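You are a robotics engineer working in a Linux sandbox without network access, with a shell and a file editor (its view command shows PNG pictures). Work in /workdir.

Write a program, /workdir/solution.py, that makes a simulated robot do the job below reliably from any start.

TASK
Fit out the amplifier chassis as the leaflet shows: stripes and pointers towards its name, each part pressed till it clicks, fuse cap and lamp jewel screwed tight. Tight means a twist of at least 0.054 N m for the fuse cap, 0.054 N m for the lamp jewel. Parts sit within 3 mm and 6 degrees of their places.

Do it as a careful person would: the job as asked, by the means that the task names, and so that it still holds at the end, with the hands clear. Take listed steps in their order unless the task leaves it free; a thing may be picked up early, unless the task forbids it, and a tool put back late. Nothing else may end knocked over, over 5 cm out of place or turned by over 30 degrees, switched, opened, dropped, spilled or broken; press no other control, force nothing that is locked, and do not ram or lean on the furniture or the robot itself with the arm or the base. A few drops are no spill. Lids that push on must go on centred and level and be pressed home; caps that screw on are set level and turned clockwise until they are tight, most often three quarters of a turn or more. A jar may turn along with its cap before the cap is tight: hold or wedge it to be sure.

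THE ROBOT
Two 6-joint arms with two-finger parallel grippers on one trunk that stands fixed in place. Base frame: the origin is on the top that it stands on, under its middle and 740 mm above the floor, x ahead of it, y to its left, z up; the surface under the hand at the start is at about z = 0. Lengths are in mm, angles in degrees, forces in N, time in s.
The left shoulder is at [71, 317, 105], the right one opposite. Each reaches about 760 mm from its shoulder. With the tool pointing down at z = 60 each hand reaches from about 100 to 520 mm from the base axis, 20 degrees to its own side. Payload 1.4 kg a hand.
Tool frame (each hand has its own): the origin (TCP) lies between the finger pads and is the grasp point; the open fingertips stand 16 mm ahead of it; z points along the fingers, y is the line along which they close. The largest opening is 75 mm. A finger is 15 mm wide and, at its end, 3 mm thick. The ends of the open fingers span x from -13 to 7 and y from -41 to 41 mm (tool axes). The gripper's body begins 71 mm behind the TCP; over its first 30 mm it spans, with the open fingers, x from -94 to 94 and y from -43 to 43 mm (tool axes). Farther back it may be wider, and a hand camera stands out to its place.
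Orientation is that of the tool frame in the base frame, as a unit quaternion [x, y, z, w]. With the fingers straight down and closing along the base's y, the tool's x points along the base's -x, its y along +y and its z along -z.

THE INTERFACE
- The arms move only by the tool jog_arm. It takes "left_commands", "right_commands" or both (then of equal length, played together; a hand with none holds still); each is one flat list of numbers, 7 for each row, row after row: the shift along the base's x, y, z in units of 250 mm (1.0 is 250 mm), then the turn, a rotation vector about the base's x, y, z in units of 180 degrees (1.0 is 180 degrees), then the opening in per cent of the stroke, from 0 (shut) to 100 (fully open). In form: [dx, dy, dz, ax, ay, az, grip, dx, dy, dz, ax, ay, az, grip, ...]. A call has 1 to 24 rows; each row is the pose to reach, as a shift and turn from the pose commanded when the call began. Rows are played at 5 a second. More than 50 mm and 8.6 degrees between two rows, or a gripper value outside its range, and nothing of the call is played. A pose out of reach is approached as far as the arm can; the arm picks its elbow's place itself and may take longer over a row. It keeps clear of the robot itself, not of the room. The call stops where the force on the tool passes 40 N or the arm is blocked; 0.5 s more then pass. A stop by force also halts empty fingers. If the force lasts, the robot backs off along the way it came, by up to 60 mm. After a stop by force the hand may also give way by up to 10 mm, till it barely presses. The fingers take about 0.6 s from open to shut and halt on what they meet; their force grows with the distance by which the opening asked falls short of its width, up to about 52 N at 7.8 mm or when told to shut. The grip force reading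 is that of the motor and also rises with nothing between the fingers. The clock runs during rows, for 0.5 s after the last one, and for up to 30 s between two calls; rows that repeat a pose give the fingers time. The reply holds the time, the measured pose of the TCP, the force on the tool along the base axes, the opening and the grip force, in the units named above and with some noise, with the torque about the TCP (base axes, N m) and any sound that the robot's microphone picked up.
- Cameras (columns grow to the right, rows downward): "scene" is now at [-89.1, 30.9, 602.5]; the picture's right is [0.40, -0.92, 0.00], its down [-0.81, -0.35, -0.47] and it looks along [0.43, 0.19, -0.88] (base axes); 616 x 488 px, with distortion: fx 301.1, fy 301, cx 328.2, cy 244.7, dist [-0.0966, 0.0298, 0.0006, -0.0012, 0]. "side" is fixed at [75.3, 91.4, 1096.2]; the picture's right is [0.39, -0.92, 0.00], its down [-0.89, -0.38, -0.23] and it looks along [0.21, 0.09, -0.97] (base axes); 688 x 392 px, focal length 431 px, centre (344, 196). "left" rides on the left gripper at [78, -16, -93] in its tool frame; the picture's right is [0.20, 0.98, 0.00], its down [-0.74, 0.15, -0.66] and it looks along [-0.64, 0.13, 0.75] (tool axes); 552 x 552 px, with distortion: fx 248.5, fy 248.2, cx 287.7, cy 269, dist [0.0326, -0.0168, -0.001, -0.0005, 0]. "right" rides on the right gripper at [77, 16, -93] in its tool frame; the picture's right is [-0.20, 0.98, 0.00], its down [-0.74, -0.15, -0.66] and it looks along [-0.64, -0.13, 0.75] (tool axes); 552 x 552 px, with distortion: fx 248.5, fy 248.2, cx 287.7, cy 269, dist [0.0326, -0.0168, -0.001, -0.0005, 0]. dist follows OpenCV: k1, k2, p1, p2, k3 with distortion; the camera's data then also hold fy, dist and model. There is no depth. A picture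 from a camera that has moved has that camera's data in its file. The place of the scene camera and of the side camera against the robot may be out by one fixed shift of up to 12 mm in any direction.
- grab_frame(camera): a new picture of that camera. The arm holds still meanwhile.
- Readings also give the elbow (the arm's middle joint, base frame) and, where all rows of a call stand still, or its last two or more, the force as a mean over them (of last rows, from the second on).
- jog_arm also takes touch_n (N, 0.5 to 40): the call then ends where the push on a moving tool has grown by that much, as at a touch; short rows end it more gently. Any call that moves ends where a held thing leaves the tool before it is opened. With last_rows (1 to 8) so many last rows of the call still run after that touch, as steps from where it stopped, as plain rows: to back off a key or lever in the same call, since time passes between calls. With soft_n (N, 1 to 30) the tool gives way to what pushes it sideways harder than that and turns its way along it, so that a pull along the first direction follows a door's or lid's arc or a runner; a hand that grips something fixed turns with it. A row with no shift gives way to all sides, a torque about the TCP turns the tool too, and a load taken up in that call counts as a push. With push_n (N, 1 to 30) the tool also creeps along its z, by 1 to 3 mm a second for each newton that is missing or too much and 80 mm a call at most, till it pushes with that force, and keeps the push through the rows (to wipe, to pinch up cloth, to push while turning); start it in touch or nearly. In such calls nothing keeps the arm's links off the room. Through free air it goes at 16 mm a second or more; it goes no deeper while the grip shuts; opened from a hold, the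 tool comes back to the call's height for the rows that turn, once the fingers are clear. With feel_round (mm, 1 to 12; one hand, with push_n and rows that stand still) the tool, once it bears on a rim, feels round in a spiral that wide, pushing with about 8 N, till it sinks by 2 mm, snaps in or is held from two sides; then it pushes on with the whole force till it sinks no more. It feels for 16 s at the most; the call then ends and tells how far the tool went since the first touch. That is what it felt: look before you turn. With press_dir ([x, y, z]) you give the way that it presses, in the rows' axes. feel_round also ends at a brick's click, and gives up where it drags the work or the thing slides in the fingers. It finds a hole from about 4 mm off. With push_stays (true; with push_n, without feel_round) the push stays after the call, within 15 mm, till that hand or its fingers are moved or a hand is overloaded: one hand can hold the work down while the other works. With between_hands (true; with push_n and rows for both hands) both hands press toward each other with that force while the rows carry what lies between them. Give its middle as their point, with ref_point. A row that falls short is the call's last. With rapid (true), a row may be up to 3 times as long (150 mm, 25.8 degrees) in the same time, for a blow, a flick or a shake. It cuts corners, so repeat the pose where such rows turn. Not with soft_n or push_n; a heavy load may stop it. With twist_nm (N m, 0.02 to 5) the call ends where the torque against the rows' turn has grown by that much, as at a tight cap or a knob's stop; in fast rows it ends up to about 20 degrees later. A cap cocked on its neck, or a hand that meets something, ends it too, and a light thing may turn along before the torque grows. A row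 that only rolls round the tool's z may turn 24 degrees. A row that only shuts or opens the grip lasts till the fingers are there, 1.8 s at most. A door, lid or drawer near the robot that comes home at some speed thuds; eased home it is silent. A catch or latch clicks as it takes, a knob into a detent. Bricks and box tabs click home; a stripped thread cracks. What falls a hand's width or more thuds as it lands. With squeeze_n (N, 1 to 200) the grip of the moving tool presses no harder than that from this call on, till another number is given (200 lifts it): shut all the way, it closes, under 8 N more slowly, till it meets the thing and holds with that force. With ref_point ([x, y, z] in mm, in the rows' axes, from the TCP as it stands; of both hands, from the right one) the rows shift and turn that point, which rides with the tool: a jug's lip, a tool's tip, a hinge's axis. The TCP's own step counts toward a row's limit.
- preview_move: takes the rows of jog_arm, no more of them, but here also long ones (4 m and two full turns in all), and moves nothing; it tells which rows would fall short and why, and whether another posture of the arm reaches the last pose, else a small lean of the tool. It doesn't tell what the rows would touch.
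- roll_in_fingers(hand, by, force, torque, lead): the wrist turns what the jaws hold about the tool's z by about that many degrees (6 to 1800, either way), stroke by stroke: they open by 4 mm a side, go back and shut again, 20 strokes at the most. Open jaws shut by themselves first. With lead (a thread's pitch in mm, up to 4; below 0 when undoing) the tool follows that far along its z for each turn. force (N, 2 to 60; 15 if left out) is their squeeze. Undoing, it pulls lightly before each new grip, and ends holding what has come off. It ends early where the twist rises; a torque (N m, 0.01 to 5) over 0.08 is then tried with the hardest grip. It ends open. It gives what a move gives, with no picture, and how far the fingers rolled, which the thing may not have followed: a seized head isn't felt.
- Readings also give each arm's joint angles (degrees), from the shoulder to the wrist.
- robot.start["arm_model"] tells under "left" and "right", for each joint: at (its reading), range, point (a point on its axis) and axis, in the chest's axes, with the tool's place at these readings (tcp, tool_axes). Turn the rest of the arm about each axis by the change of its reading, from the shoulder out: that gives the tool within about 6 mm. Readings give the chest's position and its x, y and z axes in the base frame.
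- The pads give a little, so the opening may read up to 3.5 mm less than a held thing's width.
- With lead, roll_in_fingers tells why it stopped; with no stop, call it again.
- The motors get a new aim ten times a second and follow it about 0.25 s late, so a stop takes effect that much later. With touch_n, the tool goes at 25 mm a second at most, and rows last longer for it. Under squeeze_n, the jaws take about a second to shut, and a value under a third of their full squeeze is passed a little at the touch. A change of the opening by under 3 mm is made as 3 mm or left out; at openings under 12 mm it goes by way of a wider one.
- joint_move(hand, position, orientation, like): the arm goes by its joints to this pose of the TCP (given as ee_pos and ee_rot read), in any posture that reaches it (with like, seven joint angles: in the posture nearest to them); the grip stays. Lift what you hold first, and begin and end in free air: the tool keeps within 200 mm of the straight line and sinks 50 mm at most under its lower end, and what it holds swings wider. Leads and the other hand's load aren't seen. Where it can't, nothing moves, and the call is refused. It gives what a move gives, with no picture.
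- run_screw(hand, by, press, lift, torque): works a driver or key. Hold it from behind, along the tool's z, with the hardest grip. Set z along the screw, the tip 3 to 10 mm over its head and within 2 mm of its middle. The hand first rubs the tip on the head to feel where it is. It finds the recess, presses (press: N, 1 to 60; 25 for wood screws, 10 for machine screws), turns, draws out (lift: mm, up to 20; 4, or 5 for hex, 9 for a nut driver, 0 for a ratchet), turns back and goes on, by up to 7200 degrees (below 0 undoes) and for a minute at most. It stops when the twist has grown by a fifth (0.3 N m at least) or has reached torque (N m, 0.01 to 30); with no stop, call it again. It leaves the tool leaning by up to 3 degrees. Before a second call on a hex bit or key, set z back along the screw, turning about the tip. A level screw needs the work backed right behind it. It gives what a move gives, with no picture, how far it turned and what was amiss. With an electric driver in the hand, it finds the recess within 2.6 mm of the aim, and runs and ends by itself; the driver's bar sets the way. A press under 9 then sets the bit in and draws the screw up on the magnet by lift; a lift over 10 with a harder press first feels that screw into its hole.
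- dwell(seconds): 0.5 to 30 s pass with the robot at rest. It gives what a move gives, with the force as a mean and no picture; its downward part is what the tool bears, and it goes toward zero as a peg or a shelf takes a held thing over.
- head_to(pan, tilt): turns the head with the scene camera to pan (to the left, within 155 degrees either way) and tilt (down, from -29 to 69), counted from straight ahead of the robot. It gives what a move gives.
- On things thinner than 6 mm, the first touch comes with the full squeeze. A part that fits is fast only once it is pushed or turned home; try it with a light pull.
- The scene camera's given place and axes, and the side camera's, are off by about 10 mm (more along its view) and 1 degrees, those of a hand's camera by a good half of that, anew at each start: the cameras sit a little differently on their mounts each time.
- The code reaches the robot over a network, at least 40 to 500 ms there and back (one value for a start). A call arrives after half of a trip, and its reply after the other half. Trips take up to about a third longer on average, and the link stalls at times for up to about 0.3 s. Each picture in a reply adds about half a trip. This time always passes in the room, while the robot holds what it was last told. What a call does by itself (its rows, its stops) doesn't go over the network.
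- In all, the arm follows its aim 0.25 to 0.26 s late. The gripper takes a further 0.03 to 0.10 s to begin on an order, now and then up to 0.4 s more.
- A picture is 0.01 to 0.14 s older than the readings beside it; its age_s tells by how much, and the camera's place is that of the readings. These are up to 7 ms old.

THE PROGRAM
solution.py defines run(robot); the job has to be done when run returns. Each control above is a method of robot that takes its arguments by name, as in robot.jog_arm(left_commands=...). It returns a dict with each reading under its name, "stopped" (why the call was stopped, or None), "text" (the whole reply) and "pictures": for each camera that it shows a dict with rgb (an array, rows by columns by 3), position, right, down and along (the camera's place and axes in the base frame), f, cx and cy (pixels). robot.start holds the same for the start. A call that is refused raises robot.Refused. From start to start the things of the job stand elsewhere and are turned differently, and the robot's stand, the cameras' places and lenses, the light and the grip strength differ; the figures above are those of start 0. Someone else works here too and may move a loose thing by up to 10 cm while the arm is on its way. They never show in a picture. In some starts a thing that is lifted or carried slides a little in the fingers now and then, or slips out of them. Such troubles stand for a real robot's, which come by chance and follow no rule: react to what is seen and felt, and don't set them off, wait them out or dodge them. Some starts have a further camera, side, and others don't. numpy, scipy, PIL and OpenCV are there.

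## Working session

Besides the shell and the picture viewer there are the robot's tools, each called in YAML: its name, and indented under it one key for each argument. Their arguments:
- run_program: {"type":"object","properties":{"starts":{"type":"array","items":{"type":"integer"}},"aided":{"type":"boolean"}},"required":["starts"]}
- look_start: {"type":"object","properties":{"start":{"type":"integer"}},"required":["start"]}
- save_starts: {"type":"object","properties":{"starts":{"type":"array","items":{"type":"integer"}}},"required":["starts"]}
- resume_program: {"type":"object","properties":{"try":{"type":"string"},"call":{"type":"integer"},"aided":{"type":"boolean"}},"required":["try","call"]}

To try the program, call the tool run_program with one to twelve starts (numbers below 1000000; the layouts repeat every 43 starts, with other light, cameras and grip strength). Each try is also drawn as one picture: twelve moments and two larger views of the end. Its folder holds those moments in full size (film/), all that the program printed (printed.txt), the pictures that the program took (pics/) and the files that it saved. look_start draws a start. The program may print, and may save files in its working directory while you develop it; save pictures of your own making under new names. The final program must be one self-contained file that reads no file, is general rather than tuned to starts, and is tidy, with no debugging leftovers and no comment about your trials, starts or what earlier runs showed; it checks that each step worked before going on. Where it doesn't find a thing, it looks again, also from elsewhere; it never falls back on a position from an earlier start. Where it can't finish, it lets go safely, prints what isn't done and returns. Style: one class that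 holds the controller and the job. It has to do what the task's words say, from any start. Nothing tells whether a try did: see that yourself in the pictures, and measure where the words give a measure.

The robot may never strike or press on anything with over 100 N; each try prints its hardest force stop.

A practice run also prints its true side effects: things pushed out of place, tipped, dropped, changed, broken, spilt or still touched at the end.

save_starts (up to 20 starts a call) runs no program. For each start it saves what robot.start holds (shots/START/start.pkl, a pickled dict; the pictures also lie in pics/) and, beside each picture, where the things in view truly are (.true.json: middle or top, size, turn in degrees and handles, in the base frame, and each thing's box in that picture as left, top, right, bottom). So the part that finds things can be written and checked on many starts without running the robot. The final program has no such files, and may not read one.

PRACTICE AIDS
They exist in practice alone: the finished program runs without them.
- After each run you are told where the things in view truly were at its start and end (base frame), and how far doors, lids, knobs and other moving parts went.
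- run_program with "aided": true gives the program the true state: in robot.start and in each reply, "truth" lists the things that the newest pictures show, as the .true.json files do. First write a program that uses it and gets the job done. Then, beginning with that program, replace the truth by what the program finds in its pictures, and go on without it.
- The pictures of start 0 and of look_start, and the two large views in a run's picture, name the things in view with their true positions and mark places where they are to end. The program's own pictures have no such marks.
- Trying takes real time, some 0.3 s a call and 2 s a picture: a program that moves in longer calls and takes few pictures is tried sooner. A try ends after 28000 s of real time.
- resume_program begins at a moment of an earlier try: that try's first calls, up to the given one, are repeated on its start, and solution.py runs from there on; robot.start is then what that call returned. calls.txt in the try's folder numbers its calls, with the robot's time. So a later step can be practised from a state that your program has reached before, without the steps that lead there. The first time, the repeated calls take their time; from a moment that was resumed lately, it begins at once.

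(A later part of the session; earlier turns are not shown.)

```bash
cd /workdir && ls && wc -l src/*.py && cat full.sh res.sh lg.sh sm.sh && cat devjob.py
```

```text
__pycache__
build.py
close.pkl
core.py
data.pkl
dev.py
devfit.py
devjob.py
ed.py
err.py
fake.py
fing.py
fm.pkl
full.sh
held.pkl
hyp.pkl
kin0.py
knobs.pkl
lab.py
lg.sh
log.txt
lying.pkl
marks.py
mkclose.py
mkdata.py
mkheld.py
mkknob.py
mklying.py
mkpairs.py
mont.py
pairs.pkl
pics
poses6.pkl
prof.pkl
prof.py
prof2.py
res.sh
runs
rv.py
sfm.pkl
sfm.py
shots
show.sh
sm.sh
solution.py
src
src_v1
src_v2
src_v3
src_v4
st
start0
stripes.pkl
t1.py
t10.py
t11.py
t12.py
t2.py
t20.py
t21.py
t22.py
t23.py
t24.py
t25.py
t26.py
t27.py
t28.py
t29.py
t3.py
t30.py
t31.py
t32.py
t33.py
t34.py
t35.py
t36.py
t37.py
t38.py
t4.py
t40.py
t41.py
t42.py
t5.py
t6.py
t7.py
t8.py
t9.py
tab.py
tab2.py
theld.py
theld2.log
theld2.py
tknob.py
tpairs.py
tplan.py
tstripe.py
v
views6.pkl
vis.py
    15 src/a_head.py
    71 src/b_const.py
   105 src/b_kinds.py
   481 src/c_math.py
   220 src/d_class.py
   138 src/e_plan.py
   287 src/f_see.py
   314 src/g_find.py
   148 src/h_move.py
   248 src/i_hand.py
   146 src/j_job.py
     4 src/z_run.py
  2177 total
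#!/bin/bash
cat > /workdir/solution.py <<F
import sys; sys.path.insert(0,'/workdir')
from devjob import *
def run(robot):
    A=Dev(robot)
    ${1:-pass}
    A.go(A.work)
F
#!/bin/bash
# res.sh run call [start] [python statements]
cat > /workdir/solution.py <<F
import sys; sys.path.insert(0,'/workdir')
from devjob import *
def run(robot):
    A=restored($((10#$1)),$2,robot,${3:-None});A.count=0
    ${4:-pass}
    A.go(A.fit_out)
F
#!/bin/bash
d=$(ls -d /workdir/runs/* | grep "runs/${1:-}" | tail -1); sed 's/ wob .*//; s/preamp valve/pre/; s/valve shield/shield/; s/control knob/knob/; s/filter capacitor/cap/; s/rectifier valve/rect/; s/power valve/power/; s/glass fuse/fuse/; s/lamp jewel/jewel/; s/measure/m/; s/  */ /g; s/ tilt 0.[01] / /;s/true yaw/T/; s/-0\.0/0/g; s/\.0\b//g' $d/log.txt | cut -c1-${W:-200}
#!/bin/bash
# one line a start: setbacks and other notable events
for d in /workdir/runs/${1}_start${2:-*}; do b=$(basename $d); echo "== $b $(tail -1 $d/log.txt)"; ./lg.sh $b$ 2>/dev/null | grep -E "SETB|SLID|Traceback|Error|left the|thud|press False" | awk '{$2="";print}' | sed 's/SETBACK //; s/held \(.*\) at .*SLID/\1 SLID/; s/ marks.*//; s/press False.*/pF/' | cut -c1-${W:-70} | tr '\n' ';' | cut -c1-${T:-900}; echo; done
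"""development subclass: logs, compares with the truth, writes checkpoints"""
import sys; sys.path.insert(0,'/workdir')
from core import *
import core,pickle,time,traceback,os,glob
np.set_printoptions(precision=1,suppress=True,linewidth=200)
HT=dict(zip(KINDS,(74,88,98,58,64,32,20,25,20)))
class Proxy:
    def __init__(s,robot,n=0): s.r=robot;s.n=n;s.start=robot.start;s.Refused=robot.Refused
    def __getattr__(s,k):
        f=getattr(s.r,k)
        def call(**a):
            s.n+=1
            return f(**a)
        return call
def f1(a): return '['+' '.join(f'{x:.1f}' for x in np.ravel(a))+']'
class Dev(AmplifierFitter):
    SKIP=('robot','reply','log','file','t0','truth','stop_after')
    def __init__(s,robot,n=0):
        s.setup();super().__init__(Proxy(robot,n))
    def setup(s):
        s.log=[];s.t0=time.process_time();s.truth=None;s.file=open('log.txt','w',buffering=1);s.stop_after=None
    def say(s,*a): print(f'{s.robot.n:4d} {s.reply["time_s"]:5.0f}s',*a,file=s.file)
    def grab(s,camera):
        r=s.robot.grab_frame(camera=camera);v=s.make_view(r['pictures'][camera]);v.truth=s.truth=r.get('truth');v.camera=camera;v.call=s.robot.n
        return v
    def locate(s,part,views=()):
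        s.say('LOCATE',part.kind.name,f1(carry(inverse(s.chassis),[part.last[:3,3]])));super().locate(part,views)
    def best_match(s,part,*a):
        r=super().best_match(part,*a);s.say('  match',s.describe(part,r) if r is not None else None);return r
    def steady_view(s,h):
        v=super().steady_view(h);s.keep(v);return v
    def keep(s,v):
        w={k:x for k,x in vars(v).items() if k not in('gradients','grey','rgb','free','tints','open')}
        w['places']=list(s.places);w['parts']=[(p.kind.name,p.pose,getattr(p,'sunk',0)) for p in s.parts];s.log.append(w)
    def W(s):
        c=s.chassis[:3,3];return s.chassis@shift(-(290 if c[0]<315 else 340),-round(c[1]/50)*50,-50)
    def true_of(s,part,pose=None):
        pose=part.pose if pose is None else pose
        ts=[t for t in s.truth or () if t['name']==part.kind.name]
        if not ts or pose is None: return None
        c=carry(pose,[(0,0,HT[part.kind.name]/2)])[0]
        t=min(ts,key=lambda t:np.linalg.norm(carry(s.W(),[t['centre']])[0]-c))
        return t,c-carry(s.W(),[t['centre']])[0]
    def describe(s,part,pose=None):
        pose=part.pose if pose is None else pose
        if pose is None: return 'nowhere'
        L=inverse(s.chassis)@pose;tilt=np.degrees(np.arccos(min(1,L[2,2])))
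        out=f'{part.kind.name} at {f1(L[:3,3])} yaw {heading(L[:3,0]):.1f} tilt {tilt:.1f}'
        t=s.true_of(part,pose)
        if t: out+=(f' head {heading(L[:3,2]):.0f}' if tilt>20 else '')+f' | err {f1(t[1])} true yaw {wrapped(t[0]["yaw"]+90):.0f} tilt {t[0]["tilt"]} foot {t[0]["foot_top_z"][0]-50:.0f}'
        return out
    def play(s,h,joints,**o):
        try: super().play(h,joints,**o)
        finally:
            if getattr(s,'gaps',None) is not None: s.gaps.append((s.read[h]-s.links(h,np.array(joints)[-1])[-1])[:3,3])
            for l in s.reply['text'].split('\n'):
                if 'heard' in l or 'slid' in l or 'left the' in l: s.say('   !',l[:150])
    def settle(s,hand,*a):
        s.gaps=[]
        try: super().settle(hand,*a)
        finally:
            if len(s.gaps)>2: s.say('  settle',*map(f1,s.gaps),'q',f1(s.joints(hand)))
            s.gaps=None
    def judge(s,part,pose,views):
        r=super().judge(part,pose,views);s.last_sure='%.2f %.2f'%r[1:];return r
    def measure(s,part,views,*a):
        ok=super().measure(part,views,*a);s.say('  measure',ok,s.last_sure,s.describe(part),'known' if part.turn_known else '','marks',views[-1].marks,'wob',f1(to_step(views[-1].wobble)));return ok
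    def measure_held(s,hand,view,striped):
        p=s.held[hand];g=p.in_hand
        try: super().measure_held(hand,view,striped)
        finally: s.say('  held',s.describe(p),'sup %.2f %.2f apart %.1f'%s.dbg[:3],'SLID '+f1(to_step(inverse(g)@p.in_hand)) if np.abs((g-p.in_hand)[:3,3]).max()>0.1 else '','marks',view.marks,'wob',f1(to_step(view.wobble)))
    def plan_move(s,part,seat):
        t=time.process_time();m=super().plan_move(part,seat)
        if m:
            g=m.grasp;s.say(' plan',part.kind.name,f1((inverse(s.chassis)@part.pose)[:3,3]),f'{m.hand} cost {m.cost:.1f} tilt {np.degrees(np.arccos(-g[2,2])):.0f} az {heading(g[:3,1])-90:.0f} h {g[2,3]:.0f} yaw {m.yaw}','final' if m.spot.final else 'via '+f1((inverse(s.chassis)@s.where(m.spot))[:3,3]),f'{time.process_time()-t:.1f}s')
        else: s.say(' plan',part.kind.name,'NONE',f'{time.process_time()-t:.1f}s')
        return m
    def pick(s,m):
        s.say('PICK',m.hand,s.describe(m.part));super().pick(m);s.say('  opening',s.reply[m.hand+'_opening'])
    def put(s,hand,spot,yaw,retreat):
        s.say('PUT',f1((inverse(s.chassis)@s.where(spot))[:3,3]),f'yaw {yaw:.0f}');super().put(hand,spot,yaw,retreat)
    def lower(s,hand,tool,top,bottom):
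        r=super().lower(hand,tool,top,bottom);s.say('  lower',f1(s.foot_gap(hand,s.held[hand],tool)),'F',f1(s.reply[hand+'_contact_force']));return r
    def feel_height(s,hand,spot,tool):
        r=super().feel_height(hand,spot,tool);s.say('  felt %.1f'%(r-tool[2,3]));return r
    def foot_gap(s,hand,part,tool):
        r=super().foot_gap(hand,part,tool)
        if sys._getframe(1).f_code.co_name=='press': s.say('    gap',f1(r),'F',f1(s.reply[hand+'_contact_force']))
        return r
    def press(s,hand,part,tool):
        if getattr(s,'weak',0) and s.held[hand] and part.kind.holder is None: return False
        r=super().press(hand,part,tool);s.say('  press',r,f1(super().foot_gap(hand,part,tool)));return r
    def sight_goal(s,hand,spot,yaw):
        s.dbg_holder=None;r=super().sight_goal(hand,spot,yaw)
        if s.dbg_holder is not None: s.say('  holder %.2f'%s.dbg_holder,spot.landmark)
        return r
    def set_opening(s,h,o,**k):
        if o>0 and sys._getframe(1).f_code.co_name=='screw': s.say('   stroke',f1(np.array(sys._getframe(1).f_locals.get('moments',[]))*100),'z',f1((inverse(s.chassis)@s.tool(h))[:3,3]),'open',s.reply[h+'_opening'])
        return super().set_opening(h,o,**k)
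    def advance(s,seats):
        seat=seats[0]
        pickle.dump({k:x for k,x in vars(s).items() if k not in s.SKIP},open(f'ck{s.robot.n}.pkl','wb'))
        s.say('=== seat',next(k for k,x in enumerate(s.seats) if x is seat),seat.kind.name,f'cpu {time.process_time()-s.t0:.0f}')
        if s.stop_after is not None and s.seats[s.stop_after].done: raise SystemExit
        try: super().advance(seats)
        except Setback as e:
            s.say('SETBACK',e);s.count=getattr(s,'count',0)+1
            if s.count>getattr(s,'most',8): raise SystemExit
            raise
    def go(s,what):
        try: what()
        except SystemExit: s.say('exit')
        except Exception: s.say(traceback.format_exc());print(traceback.format_exc()[-600:])
        finally:
            s.say('done',sum(x.done for x in s.seats),f'cpu {time.process_time()-s.t0:.0f}');print('done',sum(x.done for x in s.seats))
            pickle.dump(s.log,open('views.pkl','wb'))
def rundir(run,start=None): return sorted(glob.glob(f'/workdir/runs/{run:03d}_start{"*" if start is None else start}'))[0]
def restored(run,call,robot=None,start=None):
    A=Dev.__new__(Dev);A.setup();vars(A).update(pickle.load(open(f'{rundir(run,start)}/ck{call}.pkl','rb')))
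    for n,k in A.kinds.items(): vars(k).update(vars(make_kind(n,KINDS[n])))
    A.doubt=getattr(A,'doubt',0);A.trim=getattr(A,'trim',{h:np.zeros(6) for h in HANDS});A.clicked=False
    for p in A.parts:
        p.inspected=getattr(p,'inspected',False);p.trusted=getattr(p,'trusted',False);p.lay=getattr(p,'lay',False)
        if np.shape(getattr(p,'last',0))==(3,): p.last=shift(*p.last)
    for h in A.holders+A.seats:
        if h.fixture: h.fixture.sunk=0
    if robot: A.robot=Proxy(robot,call);A.reply=robot.start
    else: A.robot=SimpleNamespace(n=call);A.reply={'time_s':0};A.file=sys.stdout
    return A
```

```bash
cd /workdir && cat src/i_hand.py
```

```text
    # ------------------------------------------------------------ handling a part

    def holds(self, hand):
        return self.reply[hand + "_opening"] > max(self.held[hand].kind.width - 7, 2.5)

    def pick(self, move):
        """Takes a part and lifts it clear of its holder."""
        hand, part, kind = move.hand, move.part, move.part.kind
        tool, planned = part.pose @ move.grasp, part.pose
        self.set_opening(hand, kind.opening)
        self.travel(hand, self.joints_for(hand, tool @ shift(0, 0, -move.retreat)))
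        for attempt in range(5):
            self.settle(hand)
            view = self.steady_view(hand)
            if not self.measure(part, [view]) and not part.trusted:
                self.lose(part)
                self.glide(hand, tool @ shift(0, 0, -move.retreat))
                raise Setback(f"a {kind.name} is not where it was")
            turned = heading((inverse(planned) @ part.pose)[:3, 0])
            if attempt == 0 and (abs(turned) > 20 or np.linalg.norm((part.pose - planned)[:3, 3]) > 6):
                raise Setback(f"a {kind.name} stands otherwise than it seemed")
            tool = part.pose @ turn("z", -turned) @ move.grasp
            if attempt and (np.abs((inverse(view.tool) @ tool)[:3, 3]) < np.multiply((1.2, 1.5, 1.2), attempt)).all():
                break
            self.glide(hand, tool @ inverse(view.wobble))
        self.set_opening(hand, 0, squeeze_n=kind.squeeze)
        self.held[hand] = part
        if not self.holds(hand) or self.reply[hand + "_opening"] > 2 * kind.radius + 2:
            self.let_go(hand, move.retreat)
            self.lose(part)
            raise Setback(f"the {hand} hand did not get hold of a {kind.name}")
        part.in_hand = inverse(view.tool) @ part.pose
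        part.in_hand = shift(0, -part.in_hand[1, 3], 0) @ part.in_hand
        if not (move.spot.final and kind.pointed):
            move.yaw += turned
        rise, part.sunk, part.spot, part.slid, part.lay = part.sunk + RISE, 0, None, False, not is_upright(part.pose)
        self.glide(hand, shift(0, 0, rise) @ tool @ inverse(view.wobble), 6)
        self.rise(hand, RISE)
        self.back_out(hand)

    def let_go(self, hand, retreat):
        """Opens the fingers and draws them back."""
        part, self.held[hand] = self.held[hand], None
        self.set_opening(hand, part.kind.opening)
        self.glide(hand, self.true_tool(hand, self.aimed_joints(hand)) @ shift(0, 0, -retreat))

    def measure_held(self, hand, view, turn_counts):
        """Measures how a part sits in the fingers: as before, unless it has clearly slid along its axis or tipped."""
        part = self.held[hand]
        kind, gripped, local = part.kind, view.tool @ part.in_hand, inverse(part.in_hand)
        frame = gripped @ shift(0, 0, local[2, 3]) @ turn("z", heading(local[:3, 1]) - 90)
        within = inverse(frame) @ gripped
        ends = lambda pose: project(view, carry(pose, [(0, 0, kind.stem * bool(kind.holder)), (0, 0, kind.height)]))
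        self.prepare([view], part)

        def fit(start, spread, reaches, penalty):
            part.pose, support = self.fit_part(part, start @ within, [view], spread, start, reaches=reaches)
            stripe = self.stripe_scores(part, view, np.arange(-12, 13, 3))[0].max() if kind.stripe and part.turn_known else 0
            return support + 0.1 * self.paint_scores(kind, part.pose[None], [view])[0] + 0.4 * stripe - penalty, part.pose

        spread = np.array((3, 1e-3, 4, 1e-3, 10, 1e-3))
        painted = frame @ to_pose(search(lambda steps: self.paint_scores(kind, frame @ to_pose(steps) @ within, [view])
                                         - 0.01 * ((steps / spread) ** 2).sum(1), spread, 4, 600))
        fits = [fit(start, (3, 0, 4, 0, 6, 0), (12, 5, 2), kind.blur + (0.02 if part.lay else 0.06)) for start in (frame, painted)]
        fits += [fit(frame @ shift(0, 0, z), (0.3, 0.3, 3, 0.2, 0.3, 0), (6, 2), kind.blur) for z in range(-18, 13, 6)]
        firm = fit(frame, (0.3, 0.3, 0.3, 0.2, 0.3, 0), (3, 2), 0)[0]
        score, part.pose = max(fits, key=lambda found: found[0])
        self.dbg = firm, score, np.linalg.norm(ends(part.pose) - ends(gripped), axis=1).max()
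        if score > firm and np.linalg.norm(ends(part.pose) - ends(gripped), axis=1).max() > 4:
            part.slid, part.turn_known = True, False
        else:
            part.pose = gripped
        part.in_hand = inverse(view.tool) @ part.pose
        if turn_counts:
            self.find_turn(part, [view])
            if not part.turn_known:
                raise Setback(f"it does not show how a {kind.name} is turned")
            part.in_hand = inverse(view.tool) @ part.pose

    def sight_goal(self, hand, spot, yaw):
        """Looks at the held part and its spot; returns the tool's pose at which it is at home there."""
        part = self.held[hand]
        self.settle(hand)
        view = self.steady_view(hand)
        if not self.holds(hand):
            raise Setback(f"a {part.kind.name} has slipped out of the fingers")
        self.measure_held(hand, view, spot.final and part.kind.pointed)
        goal = self.where(spot) @ turn("z", yaw)
        if spot.fixture and (spot.landmark != "chassis" or view.marks < 4):
            expected = self.fixture_pose(spot)
            seen, support = self.fit_part(spot.fixture, expected, [view], (1.5, 1.5, 1.5, 0, 0, 0), reaches=(7, 2.5))
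            self.dbg_holder = support
            if support > 0.45:
                goal = seen @ inverse(expected) @ goal
        return goal @ inverse(part.in_hand) @ inverse(view.wobble)

    def lower(self, hand, tool, top, bottom):
        """Lowers the held part with a slight wobble; returns how far above its goal it stays."""
        count = 4 * int(min(top - bottom, 40) / 4)
        heights = [*np.linspace(top, bottom, count + 2), bottom, bottom]
        wobble = np.outer([1, 1, -1, -1] * (count // 4) + [0.5, -0.5, 0, 0], DITHER)
        self.play(hand, self.joints_for(hand, shift(0, 0, heights) @ tool) + wobble)
        return self.foot_gap(hand, self.held[hand], tool)[2]

    def foot_gap(self, hand, part, tool):
        """How far a part's foot is from where it would be with the tool at a pose."""
        return ((self.tool(hand) - tool) @ part.in_hand)[:3, 3]

    def press(self, hand, part, tool):
        """Presses a part straight down, harder and harder, till it clicks, leans or slides in the fingers."""
        joints = self.joints_for(hand, tool)
        lead = GIVE * self.levers(hand, joints, part.in_hand[:3, 3])
        forces = np.arange(part.kind.push + 13)
        forces = forces[self.strain(hand, joints, joints + np.outer(forces, lead)) < 1.05]
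        forces = np.linspace(0, forces[-1], int(forces[-1] / 6.4) + 2)
        try:
            for before, force in zip(forces, forces[1:]):
                gap = self.foot_gap(hand, part, tool)
                if self.clicked or np.linalg.norm(gap[:2]) > 4 + 0.3 * before or gap[2] < -7:
                    break
                self.play(hand, joints + np.outer([*np.linspace(before, force, 7)[1:], force], lead))
        finally:
            eased = shift(0, 0, min(self.foot_gap(hand, part, tool)[2], 0)) @ tool
            self.follow(hand, [self.joints_for(hand, eased)], 8)
        return self.clicked

    def press_on_top(self, hand, part, tool):
        """Presses a part that stands on its seat home with the fingertips."""
        tips = carry(tool, [(0, 0, 16)])[0]
        tool = shift(*carry(part.pose, [(0, 0, part.kind.height + 1)])[0] - tips) @ tool
        part.in_hand = inverse(tool) @ part.pose
        self.set_opening(hand, 13)
        self.travel(hand, self.joints_for(hand, shift(0, 0, RISE) @ tool))
        self.settle(hand)
        self.glide(hand, tool, 6)
        self.clicked = False
        part.spot.done = self.press(hand, part, tool)
        self.rise(hand, 2 * RISE)

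    def feel_height(self, hand, spot, tool):
        """Touches a holder's top with the held part's foot; returns the tool's height at which the part is at home in it."""
        steps = np.outer([1, -1], tool[:3, 1]) * min(spot.fixture.kind.radius, 11.5)
        places = shift(*steps[:, :2].T, 0) @ tool
        beside = places[clearance(self.obstacles(hand), shift(0, 0, spot.sunk + 2) @ places, self.hand_points(hand)).argmax()]
        self.glide(hand, shift(0, 0, spot.sunk + RISE) @ beside, 6)
        error = self.lower(hand, beside, spot.sunk + RISE, spot.sunk - 10) - (spot.sunk - 1)
        self.glide(hand, shift(0, 0, spot.sunk + error + 6) @ beside, 6)
        return tool[2, 3] + error

    def put(self, hand, spot, yaw, retreat):
        """Puts the held part into a spot, presses it home if that is its seat, and lets go."""
        part = self.held[hand]
        kind, rest, snaps = part.kind, part.kind.rest * spot.final, spot.final and part.kind.push > 0
        above = lambda height: shift(0, 0, spot.sunk + height) @ tool
        tool = self.where(spot) @ turn("z", yaw) @ inverse(part.in_hand)
        waits = self.joints_for(hand, above(np.array([2, 1.5, 1]) * RISE))
        self.travel(hand, waits[self.joint_room(hand, waits).clip(None, 1.5).argmax()])
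        tool, felt = self.sight_goal(hand, spot, yaw), None
        for offset in np.array(PECKS, float):
            if part.slid and clearance(self.obstacles(hand), tool, gripper_points(self.reply[hand + "_opening"])) < -1.5:
                raise Setback(f"a {kind.name} sits too badly in the fingers")
            if felt is None and spot.sunk and not spot.final and (part.lay or part.slid):
                felt = tool[2, 3] = self.feel_height(hand, spot, tool)
            self.glide(hand, above(4), 6)
            tool = self.sight_goal(hand, spot, yaw)
            if felt is not None:
                tool[2, 3], offset = felt, 2 * offset
            tool = shift(*turn("z", heading(tool[:3, 1]) - 90)[:3, :2] @ offset) @ tool
            self.glide(hand, above(3), 6)
            self.clicked = False
            height = self.lower(hand, tool, spot.sunk + 3, rest - (5 if spot.sunk or part.lay else 2))
            if not spot.sunk or height < rest + min(4 if spot.final else 6, (spot.sunk - rest) / 2):
                if not snaps or self.press(hand, part, tool) or kind.holder is None:
                    break
            self.glide(hand, above(6), 6)
        else:
            raise Setback(f"a {kind.name} does not go into its place")
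        part.pose = self.where(spot) @ turn("z", yaw)
        if not snaps:
            self.glide(hand, shift(0, 0, height - 1) @ tool)
        if spot.landmark in HANDS:
            self.set_landmark(spot.landmark, self.place(spot.landmark))
        self.note_support(part)
        self.let_go(hand, retreat)
        spot.done = self.clicked if snaps else spot.final and not kind.screwed
        if snaps and not spot.done:
            self.press_on_top(hand, part, tool)

    def set_aside(self, hand):
        """Stands or lays the held part wherever the hand can put it down as it holds it."""
        part, layers = self.held[hand], self.obstacles(hand)
        part.pose, part.slid, part.turn_known = self.tool(hand) @ part.in_hand, True, False
        grasps = SimpleNamespace(tool=turn("z", AZIMUTHS)[None] @ inverse(part.in_hand), cost=np.zeros(1), retreat=np.full(1, 35))
        as_held = part.pose - shift(*part.pose[:2, 3], carry(part.pose, part.kind.cloud)[:, 2].min()) + np.eye(4)
        for pose in (None, part.kind.lying, as_held):
            spots = self.stands(part, layers) if pose is None else self.berths(part, layers, pose)
            costs = np.array([self.grasp_costs(hand, part.kind, grasps, self.where(spot), layers, spot.sunk + RISE)[0] for spot in spots])
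            if np.isfinite(costs).any():
                best, azimuth = np.unravel_index((costs + self.rng.uniform(0, 3, costs.shape)).argmin(), costs.shape)
                self.put(hand, spots[best], AZIMUTHS[azimuth], grasps.retreat[0])
                return self.check(part, hand)
        raise Setback(f"there is no place to put a {part.kind.name} down")

    def screw(self, part):
        """Turns a cap that rests on its thread clockwise, stroke by stroke, till two strokes meet a clear twist."""
        kind, seat = part.kind, part.spot
        style = np.flatnonzero(kind.grasps.tilt == 0)[0]
        options = []
        for hand in HANDS:
            costs = self.grasp_costs(hand, kind, kind.grasps, self.where(seat), self.obstacles(hand, [part]), RISE)[style]
            for steps, first in product(range(4, 13), range(len(costs))):
                options.append((np.roll(costs, -first)[:steps + 1].max() - 0.6 * steps, hand, AZIMUTHS[first], 10 * steps))
        cost, hand, end, stroke = min(options)
        if not np.isfinite(cost):
            raise Setback(f"no hand has room to turn the {kind.name}")
        retreat = kind.grasps.retreat[style]

        def tool(angle, height):
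            return shift(0, 0, height) @ self.where(seat) @ turn("z", end + angle) @ kind.grasps.tool[style, 0]

        self.set_opening(hand, kind.opening)
        self.travel(hand, self.joints_for(hand, tool(stroke, kind.rest + retreat)))
        self.settle(hand)
        view = self.steady_view(hand)
        if not self.measure(part, [view]):
            self.lose(part)
            raise Setback(f"the {kind.name} is not on its thread")
        joints = lambda angles, height: self.joints_for(hand, tool(angles, height) @ inverse(view.wobble))
        self.glide(hand, tool(stroke, kind.rest) @ inverse(view.wobble))
        twists, marks = [], np.linspace(stroke, 0, int(stroke / 25) + 2)
        while not seat.done and len(twists) * stroke < MOST_TURNS * 360:
            height = kind.rest * max(1 - len(twists) * stroke / 720, 0) + 1
            self.follow(hand, joints(marks[::-1] if twists else marks[:1], height))
            self.settle(hand, 1.2)
            self.set_opening(hand, 0, squeeze_n=kind.squeeze)
            moments = []
            for start, stop in zip(marks, marks[1:]):
                self.follow(hand, joints(np.linspace(start, stop, 3)[1:], height - 7))
                moments.append(self.reply[hand + "_moment"][2])
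            self.follow(hand, joints(marks[-1:], height))
            self.set_opening(hand, kind.opening)
            twists.append(np.array(moments))
            twist = np.array(twists[-2:]) - np.median(twists[:2])
            seat.done = len(twists) > 2 and min(*twist.max(1), np.median(twist[-1])) > TIGHT
        self.glide(hand, tool(0, retreat))
        if not seat.done:
            raise Setback(f"the {kind.name} does not come tight")
```

```bash
cd /workdir && cat src/j_job.py src/z_run.py
```

```text
    # ------------------------------------------------------------ the job

    def lay_out(self):
        """Lists the parts, their holders and their seats, the seats in the leaflet's order."""
        shapes = {name: make_shape(((0, 0), (radius, 0), (radius, height), (0, height)), (height,))
                  for name, (radius, height) in FIXTURES.items()}

        def fixture(name, x, y, z):
            return name and SimpleNamespace(name=name, kind=shapes[name], local=shift(x, y, z), sunk=0)

        for kind in self.kinds.values():
            for x, y, z in kind.seats:
                self.seats.append(make_spot("chassis", shift(x, y, z), kind.stem, fixture(kind.socket, x, y, 0), kind))
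            for tray, x, y, z in kind.slots:
                holder = fixture(kind.holder, x, y, TRAY_FLOOR)
                slot = make_spot(tray, shift(x, y, z), TRAY_FLOOR + holder.kind.height + 1 - z if holder else 0, holder)
                self.holders += [slot] if holder else []
                self.parts.append(SimpleNamespace(kind=kind, slot=slot, pose=None, turn_known=False))

    def spot_chassis(self):
        """The chassis' rough pose from the scene camera; the head looks round if it doesn't show at once."""
        score, chassis = self.find_chassis(self.grab("scene"))
        for pan, tilt in product((20, 45, -10, 70, -40), (60, 50)):
            if score < 0.37:
                self.take_reply(self.robot.head_to(pan=pan, tilt=tilt))
                score, chassis = max((score, chassis), self.find_chassis(self.grab("scene")), key=lambda found: found[0])
        return chassis

    def survey(self):
        """Finds the chassis, calibrates both arms on it and finds the parts that are in their places on the trays."""
        self.forget()
        chassis = self.spot_chassis()
        self.set_landmark("chassis", chassis)
        for hand, side in HANDS.items():
            self.set_landmark(hand, chassis @ shift(0, -side * TRAY_OFFSET, -CHASSIS_TOP))
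        self.lay_out()
        self.unseen = [carry(chassis, box_points(*box, top, top, 1.3)) for *box, top in UNSEEN]
        for hand in HANDS:
            self.hand_view(hand)
            self.rise(hand, 45)
        views = []
        for hand, point, distance in SURVEY:
            for _ in range(3):
                try:
                    views.append(self.look_at(hand, carry(self.chassis, [point])[0], distance, views[-3:]))
                    break
                except Setback as setback:
                    print(setback)
        self.anchor_again(views)
        if any(sum(view.marks for view in views if view.hand == hand) < 8 for hand in HANDS):
            raise Setback("the hands' cameras do not find the chassis")
        self.unseen = []
        near = lambda part: [view for view in views if view.hand == part.slot.landmark][-5:]
        for part in self.parts:
            part.pose = self.where(part.slot)
            self.note_support(part)
        for part in self.parts:
            if not self.measure(part, near(part), 0.36):
                self.lose(part)
        self.surveyed = True
        for part in self.parts:
            if part.pose is None:
                self.locate(part, near(part))

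    def steps(self):
        """The seats by the leaflet's steps; within a step their order is free."""
        return [[seat for seat in self.seats if seat.kind.name in names] for names in LEAFLET]

    def loose_parts(self):
        return [part for part in self.parts if not (part.pose is not None and part.spot and part.spot.done)]

    def advance(self, seats):
        """Makes one move towards filling one of these seats."""
        self.recover()
        for part in self.loose_parts():
            if part.pose is None:
                self.locate(part)
        for part in self.loose_parts():
            if any(part.kind is seat.kind for seat in seats) and is_upright(part.pose):
                if part.spot and part.spot.final and part.kind.screwed:
                    return self.screw(part)
                if part.kind.pointed and not part.inspected:
                    part.inspected = True
                    self.inspect(part)
        move = self.choose_move(seats)
        if move is None:
            for part in self.loose_parts():
                if part.kind is seats[0].kind:
                    self.lose(part)
            raise Setback(f"no hand can bring a {seats[0].kind.name} to its place")
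        self.pick(move)
        self.put(move.hand, move.spot, move.yaw, move.retreat)
        self.check(move.part, move.hand)

    def check(self, part, hand):
        """Looks whether a part that was just let go has stayed, unless a click has told so."""
        if not (part.spot and part.spot.done and part.kind.push):
            self.take_reply(self.robot.dwell(seconds=0.5))
            if not self.measure(part, [self.steady_view(hand)]) and not (part.spot and part.spot.done):
                self.lose(part)
                raise Setback(f"a {part.kind.name} did not stay where it was put")

    def recover(self):
        """After a setback: draws the hands clear, and puts down what they still hold."""
        for hand in HANDS:
            part = self.held[hand]
            if part is not None and not self.holds(hand):
                self.held[hand], part.pose = None, self.tool(hand) @ part.in_hand
                self.lose(part)
            self.back_out(hand)
            if self.held[hand] is not None:
                self.set_aside(hand)

    def persist(self, action, finished, tries):
        """Repeats an action till it has done its work; setbacks make the plans vary."""
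        for _ in range(tries):
            if finished():
                break
            try:
                action()
                self.doubt /= 2
            except Setback as setback:
                print(setback)
                self.doubt = min(self.doubt + 1.5, 8)
                for side in HANDS if self.surveyed else ():
                    self.set_landmark(side, self.place(side))
        return finished()

    def withdraw(self):
        self.recover()
        for hand in HANDS:
            self.travel(hand, PARKED)

    def fit_out(self):
        for step in self.steps():
            open_seats = lambda: [seat for seat in step if not seat.done]
            if not self.persist(lambda: self.advance(open_seats()), lambda: not open_seats(), MOST_MOVES * len(step)):
                break
        self.persist(self.withdraw, lambda: all(map(self.is_parked, HANDS)) and not any(self.held.values()), 6)

    def work(self):
        if self.persist(self.survey, lambda: self.surveyed, 3):
            self.fit_out()
        missing = [seat.kind.name for seat in self.seats if not seat.done]
        print("not fitted: " + ", ".join(missing) if missing else "the chassis is fitted out")


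def run(robot):
    AmplifierFitter(robot).work()
```

```bash
cd /workdir && cat src/g_find.py
```

```text
    # ------------------------------------------------------------ measuring a part

    def hidden(self, view, points, part):
        """Which of these points lie outside a view, or behind the hand, the chassis or another part."""
        eye = view.pose[:3, 3]
        pixels = project(view, points)
        hidden = ((pixels < 3) | (pixels > np.array(view.grey.shape[::-1]) - 4)).any(1)
        hidden |= self.behind_chassis(view, points)
        distances = np.linalg.norm(points - eye, axis=1, keepdims=True)
        steps = np.arange(70, 165, 2.5)
        rays = eye + ((points - eye) / distances)[:, None] * steps[:, None]
        hidden |= (inside_gripper(view.opening, carry(inverse(view.tool), rays)) & (steps < distances - 3)).any(1)
        rays = np.linspace(points, eye, 50)[1:]
        for other in self.parts:
            if other is not part and other.pose is not None:
                local = carry(inverse(other.pose), rays)
                if np.hypot(local[::2, ::8, 0], local[::2, ::8, 1]).min(initial=99) < 35:
                    hidden |= inside_body(other.kind.profile, local, 1.0).any(0)
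        return hidden

    def part_outline(self, view, part, pose, shape, striped=False):
        """Points and tangents of the edges that a part at this pose shows in a view, in the part's frame."""
        eye = carry(inverse(pose), view.pose[None, :3, 3])[0]
        points, tangents = body_outline(shape, eye)
        if striped:
            points, tangents = (np.vstack(pair) for pair in zip((points, tangents), stripe_outline(part.kind)))
        shown = ~behind_body(shape, points, eye) & ~self.hidden(view, carry(pose, points), part)
        if shape is part.kind:
            shown &= points[:, 2] >= part.sunk - 1
        return points[shown], tangents[shown]

    def shape_of(self, part):
        """The shape that a part shows where it stands: with the holder or socket, if it sticks in one."""
        if part.spot and part.kind.holder:
            fixture = part.spot.fixture
            return with_fixture(part.kind, fixture, self.fixture_pose(part.spot)[2, 3] + fixture.kind.height - part.foot)
        return part.kind

    def fit_part(self, part, pose, views, spread, frame=None, shape=None, striped=False, reaches=(10, 4, 2)):
        """Lays a part's outline on the edges of the views, moving it within a spread about a frame.

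        Returns its pose and the share of its outline that lies on an edge."""
        frame = pose if frame is None else frame
        within = inverse(frame) @ pose

        def outlines(step):
            moved = frame @ to_pose(step)
            for view in views:
                points, tangents = self.part_outline(view, part, moved @ within, shape or part.kind, striped)
                yield view, moved, carry(within, points), tangents @ within[:3, :3].T, np.zeros(len(points))

        step, _, support = fit_outline(outlines, np.array(spread, float), reaches)
        return frame @ to_pose(step) @ within, support

    # ------------------------------------------------------------ finding a part

    def ground(self, points):
        """Height of the table, of a tray's floor or of the chassis' top under these points."""
        heights = np.zeros(points.shape[:-1])
        for name, half, top in (("left", TRAY_HALF, TRAY_FLOOR), ("right", TRAY_HALF, TRAY_FLOOR),
                                ("chassis", FURNITURE[0][1:4:2], CHASSIS_TOP)):
            heights[(np.abs(carry(inverse(self.place(name)), points)[..., :2]) < half).all(-1)] = top
        return heights

    def prepare(self, views, part):
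        """Prepares views for a part: their tints, and the pixels that nothing else accounts for."""
        shapes = [carry(other.pose, other.kind.hull) for other in self.parts if other is not part and other.pose is not None]
        shapes += [carry(self.chassis, box_points(*box, 0, top, 30)) for *box, top in FURNITURE[1:3]]
        shapes += [turned_points([(62, 0), (62, 150)], 30) + [*base[:2], 0] for base in self.base.values()]
        box, lid = (carry(self.chassis, box_points(*FURNITURE[0][:4], low, 0, 30)) for low in (-CHASSIS_TOP, 0))
        for view in views:
            if not hasattr(view, "tints"):
                view.tints = tints(view.rgb / view.grey_level)
            view.open = np.ones_like(view.free)
            for shape, value in ((box, 0), (lid, 1), *((shape, 0) for shape in shapes)):
                ahead = shape[(shape - view.pose[:3, 3]) @ view.pose[:3, 2] > 10]
                if len(ahead):
                    cv2.fillConvexPoly(view.open, cv2.convexHull(np.round(project(view, ahead)).astype(np.int32)), value)
            view.open *= view.free

    def paint_scores(self, kind, poses, views, benefit=0.12):
        """How well the views show a kind's colours on it, and not beside it, at each of these poses (up to 1).

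        What no view shows gets some benefit of the doubt."""
        feet, axes = poses[:, None, :3, 3].astype(np.float32), poses[:, None, :3, 2].astype(np.float32)
        front, aside, height, tint, share = kind.dabs.T
        total, seen = 0.0, 0.0
        for view in views:
            across = unit(np.cross(axes, view.pose[:3, 3].astype(np.float32) - feet))
            points = feet + front[:, None] * np.cross(across, axes) + aside[:, None] * across + height[:, None] * axes
            column, row = np.moveaxis(np.rint(project(view, points)).astype(np.int32), -1, 0)
            row, column = row.clip(0, len(view.open) - 1), column.clip(0, view.open.shape[1] - 1)
            total += view.tints[tint.astype(int), row, column] * view.open[row, column]
            seen += view.open[row, column]
        return (total + benefit) / (seen + 0.3) @ share

    def candidates(self, part, views, centre, reach):
        """The few poses round a place, upright or lying, at which the views show a part's colours best."""
        kind = part.kind
        spots = level_grid([*centre[:2], 0], reach, reach, 4).reshape(-1, 3)
        poses = [shift(*spots[:, :2].T, self.ground(spots))]
        spots = level_grid([*centre[:2], 0], reach, reach, 4 + kind.radius / 3).reshape(-1, 3)
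        lying = turn("z", np.arange(0, 360, 15)) @ turn("y", 90) @ shift(0, 0, -kind.height / 2)
        poses.append((shift(*spots[:, :2].T, self.ground(spots) + kind.radius)[:, None] @ lying).reshape(-1, 4, 4))
        for group, spread in zip(poses, ((4, 4, 1, 1, 1, 0), (5, 5, 5, 10, 10, 0))):
            scores = np.concatenate([self.paint_scores(kind, chunk, views) for chunk in np.array_split(group, 8)])
            middles = carry(group, [(0, 0, kind.height / 2)])[:, 0]
            for _ in range(3):
                best = scores.argmax()
                if scores[best] < 0.25:
                    break
                frame, down = group[best] @ shift(0, 0, kind.height / 2), shift(0, 0, -kind.height / 2)
                step = search(lambda steps: self.paint_scores(kind, frame @ to_pose(steps) @ down, views)
                              - 0.004 * ((steps / np.add(spread, 1e-9)) ** 2).sum(1), np.array(spread), 4, 600)
                yield frame @ to_pose(step) @ down
                alike = group[:, :3, 2] @ group[best, :3, 2] > 0
                scores[alike & (np.linalg.norm(middles - middles[best], axis=1) < kind.height / 2 + 5)] = -1

    def judge(self, part, pose, views):
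        """A part's pose fitted to the views, how well they show its colours there, and how much of its outline."""
        if is_upright(pose):
            pose, _ = self.fit_part(part, pose, views, (2.5, 2.5, 0.2, 0.1, 0.1, 0), level(part.kind, pose), self.shape_of(part))
        else:
            pose, _ = self.fit_part(part, pose, views, (2, 2, 2, 0, 2, 3), level(part.kind, pose))
        return pose, *self.evidence(part, pose, views)

    def judge_lying(self, part, pose, views):
        """Like judge, for a rough pose of a part that lies flat or leans on something."""
        kind, found = part.kind, []
        flat = level(kind, pose)
        flat[2, 3] = self.ground(flat[None, :3, 3])[0]
        for start, leaning in ((flat @ kind.lying, 0.04), (pose, 1))[:len(views)]:
            for size, reaches in ((1, (20, 10)), (0.5, (8, 4, 2))):
                spread = size * np.array((7, 7, 5 * leaning, 0, 8 * leaning, 11))
                start, _ = self.fit_part(part, start, views, spread, level(kind, start), reaches=reaches)
            paint, support = self.evidence(part, start, views)
            found.append((support + 0.3 * paint - 0.03 * leaning, start, paint, support))
        return max(found, key=lambda fit: fit[0])[1:]

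    def evidence(self, part, pose, views):
        """How well the views show a part's colours at a pose, and how much of its outline."""
        counts = [len(self.part_outline(view, part, pose, part.kind)[0]) for view in views]
        supports = [self.fit_part(part, pose, [view], (1.5, 1.5, 1.5, 0.3, 0.3, 0.3), level(part.kind, pose), reaches=(5, 2))[1]
                    for view in views]
        return self.paint_scores(part.kind, pose[None], views, 0.02)[0], np.dot(counts, supports) / (sum(counts) + 10)

    def stripe_scores(self, part, view, yaws):
        """For each turn of a part: how well a view shows its stripe there, and how much of it the view could show."""
        line = stripe_line(part.kind, 2.5)[1:-1]
        lines = carry(turn("z", yaws), np.vstack([line + [0, k * (STRIPE_WIDTH / 2 + 2), 0] for k in (0, -1, 1)]))
        middles = lines[:, :len(line)].reshape(-1, 3)
        eye = carry(inverse(part.pose), view.pose[None, :3, 3])[0]
        facing = (unit(middles * [1, 1, 0]) * unit(eye - middles)).sum(1) > 0.1
        shown = (facing & ~self.hidden(view, carry(part.pose, middles), part)).reshape(len(yaws), -1)
        values = sample(np.float32(view.tints[TINTS.index("yellow")]), project(view, carry(part.pose, lines)))
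        on, left, right = np.split(values, 3, 1)
        return ((on - np.maximum(left, right)).clip(0) * shown).mean(1), shown.mean(1)

    def find_stripe(self, part, views):
        """Turns a part's pose to where the views show its stripe, or else to where they could not have shown it.

        The turn counts as known once a view has faced the stripe from near by."""
        yaws = np.arange(-180, 180, 3)
        totals, shown = np.swapaxes([self.stripe_scores(part, view, yaws) for view in views], 0, 1)
        scores = np.convolve(np.tile(totals.sum(0) / (shown.sum(0) + 0.2), 3), [0.25, 0.5, 0.25], "same")[len(yaws):-len(yaws)]
        best = scores.argmax()
        if scores[best] < 0.22:
            part.turn_known &= shown[:, yaws == 0].max() < 0.7 or not facing_stripe(part.pose, views)
            if not part.turn_known:
                seen = np.convolve(np.tile(shown.sum(0), 3), np.ones(15) / 15, "same")[len(yaws):-len(yaws)]
                part.pose = part.pose @ turn("z", yaws[(seen + np.abs(yaws) / 900).argmin()])
            return
        pose = part.pose @ turn("z", yaws[best])
        facing = facing_stripe(pose, [view for view, total in zip(views, totals) if total[best] > 0.15])
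        if facing:
            fits = [self.fit_part(part, pose, [view], (0.3, 0.3, 0, 0, 0, 4), None, self.shape_of(part), True, (3, 2))[0] for view in facing]
            yaw = np.median([heading((inverse(pose) @ fit)[:3, 0]) for fit in fits]) + yaws[best]
            part.pose = part.pose @ turn("z", yaw / 3 if part.turn_known and abs(yaw) < 6.5 else yaw)
            part.turn_known = True
        elif not part.turn_known or abs(yaws[best]) > 30:
            part.pose, part.turn_known = pose, False

    def find_pointer(self, part, views):
        """Turns a part's pose to where the nearest clear view shows the dark line on its top."""
        dabs = np.array([(-radius, aside, part.kind.height + 0.4) for aside in (0, -0.5, 0.5, -1.8, 1.8) for radius in range(1, 10)])
        steps = np.array(list(product(range(-4, 5), range(-4, 5), range(-180, 180, 8))))
        top = carry(part.pose, dabs[:1])
        distance = lambda view: np.linalg.norm(view.pose[:3, 3] - top)

        def score(view, steps):
            x, y, yaw = steps.T
            poses = part.pose @ shift(x, y, 0) @ turn("z", yaw)
            shades = np.log(sample(view.grey, project(view, carry(poses, dabs))) + 15).reshape(len(steps), 5, -1)
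            return (shades[:, 3:].min(1) - shades[:, :3].mean(1)).clip(-0.1).mean(1) - 0.004 * (x * x + y * y)

        for view in sorted(views, key=distance):
            if distance(view) < 280 and not self.hidden(view, top, part).any():
                best = steps[score(view, steps).argmax()]
                best = best + search(lambda changes: score(view, best + changes), np.array([0.5, 0.5, 5]), 5, 400)
                part.turn_known = score(view, best[None])[0] > 0.4
                if part.turn_known:
                    part.pose = part.pose @ turn("z", best[2])
                    return

    def find_turn(self, part, views):
        (self.find_pointer if part.kind.pointer else self.find_stripe)(part, views)

    def inspect(self, part):
        """Looks at a standing part from the side where its stripe is thought to be, till its turn is known."""
        views = []
        while len(views) < 4 and not part.turn_known:
            stripe = carry(part.pose, [(0, 0, part.kind.stem + 10)])[0]
            views.append(self.look(stripe, 165, views, [part], unit(-part.pose[:3, 0] + [0, 0, 1.2])))
            if not self.measure(part, views):
                self.lose(part)
                raise Setback(f"a {part.kind.name} is not where it was")

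    def resting(self, part):
        """The pose that a part has by what it stands on or in; a lying part's is taken as it is."""
        if not is_upright(part.pose):
            return part.pose
        return shift(*(self.where(part.spot) if part.spot else part.pose)[:2, 3], part.foot) @ turn("z", heading(part.pose[:3, 0]))

    def measure(self, part, views, least=0.3):
        """Measures a resting part anew. False if the views don't show it where it was."""
        self.prepare(views, part)
        start = self.resting(part)
        pose, paint, support = self.judge(part, start, views)
        if support + 0.3 * np.clip(paint, 0, 0.5) < least:
            return False
        part.pose = start @ to_pose(to_step(inverse(start) @ pose) * (0.5 if part.spot else 1))
        if part.kind.pointed and is_upright(pose):
            self.find_turn(part, views)
        return True

    def best_match(self, part, views, expected, reach, rejected=()):
        """The pose round an expected one at which the views show a part best, or None."""
        self.prepare(views, part)
        rivals = [other for other in self.parts if other is not part and other.pose is not None]
        centre, best = level(part.kind, expected)[:3, 3], (-np.inf, None)
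        for part.pose in (expected, *self.candidates(part, views, centre, reach)):
            self.note_support(part)
            if all(np.linalg.norm(middle(part) - point) > part.kind.radius + 3 for point in rejected):
                part.pose, paint, support = (self.judge if is_upright(part.pose) else self.judge_lying)(part, self.resting(part), views)
                sureness = min(paint + 1.6 * support, 5 * paint, 4.5 * support)
                rank = sureness - np.linalg.norm(middle(part) - centre) / 500
                if sureness > 0.85 and rank > best[0] and not any(overlap(part, other) for other in rivals):
                    best = (rank, part.pose)
        part.pose = None
        return best[1]

    def look(self, point, distance, earlier=(), without=(), side=None):
        """A view of a point, by the nearer hand if it can."""
        nearer = min(HANDS, key=lambda hand: np.linalg.norm(self.base[hand] - point))
        for hand in (nearer, self.other(nearer)):
            try:
                self.set_opening(hand, OPEN)
                return self.look_at(hand, point, distance, earlier, without, side)
            except Setback as setback:
                last = setback
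        raise last

    def lose(self, part):
        part.last, part.pose, part.turn_known = part.pose, None, False

    def locate(self, part, views=()):
        """Looks for a missing part, first round the place where it was last, then further and further away."""
        rejected, last = [], level(part.kind, part.last)[:3, 3]
        views = list(views) if sum(in_sight(view, last[None])[0] for view in views) > 1 else []
        rounds = [(0, 0)] * 2 + [radius * turn("z", angle)[:2, 0] for radius in (110, 220) for angle in range(90, 450, 60)]
        for offset in rounds:
            spot = last + [*offset, 0]
            spot[2] = self.ground(spot[None])[0] + 20
            self.unseen = [turned_points([(200, part.kind.height + 15), (0, part.kind.height + 15)], 1.3) + last * [1, 1, 0]]
            try:
                match = self.best_match(part, views, part.last, 280, rejected) if views else None
                if match is not None:
                    if self.confirm(part, match):
                        part.trusted = np.linalg.norm(middle(part) - last) < 8
                        return
                    rejected.append(level(part.kind, match)[:3, 3])
                for _ in range(1 if views else 2):
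                    views = [*views[-4:], self.look(spot, 210, views[-2:])]
            except Setback:
                continue
            finally:
                self.unseen = []
        raise Setback(f"a {part.kind.name} is not to be found")

    def confirm(self, part, pose):
        """Takes two close views of where a part seems to be, and measures it if it is there."""
        part.pose, views = pose, []
        try:
            for _ in range(2):
                views.append(self.look(middle(part), 165, views, [part]))
        finally:
            part.pose = None
        part.pose = self.best_match(part, views, pose, 30)
        if part.pose is not None:
            self.note_support(part)
            if is_upright(part.pose) and not self.measure(part, views):
                part.pose = None
        return part.pose is not None

    def note_support(self, part):
        """Notes from a part's pose whether it stands in a holder or a socket, and how high."""
        part.sunk, part.foot, part.spot = 0, self.ground(part.pose[None, :3, 3])[0], None
        part.inspected = part.trusted = False
        for spot in self.seats + self.holders:
            gap = self.where(spot)[:3, 3] - part.pose[:3, 3]
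            if suits(spot, part) and is_upright(part.pose) and np.linalg.norm(gap[:2]) < 5:
                rest = part.kind.rest if spot.final else 0
                part.sunk, part.foot, part.spot = spot.sunk - rest, self.where(spot)[2, 3] + rest, spot
```

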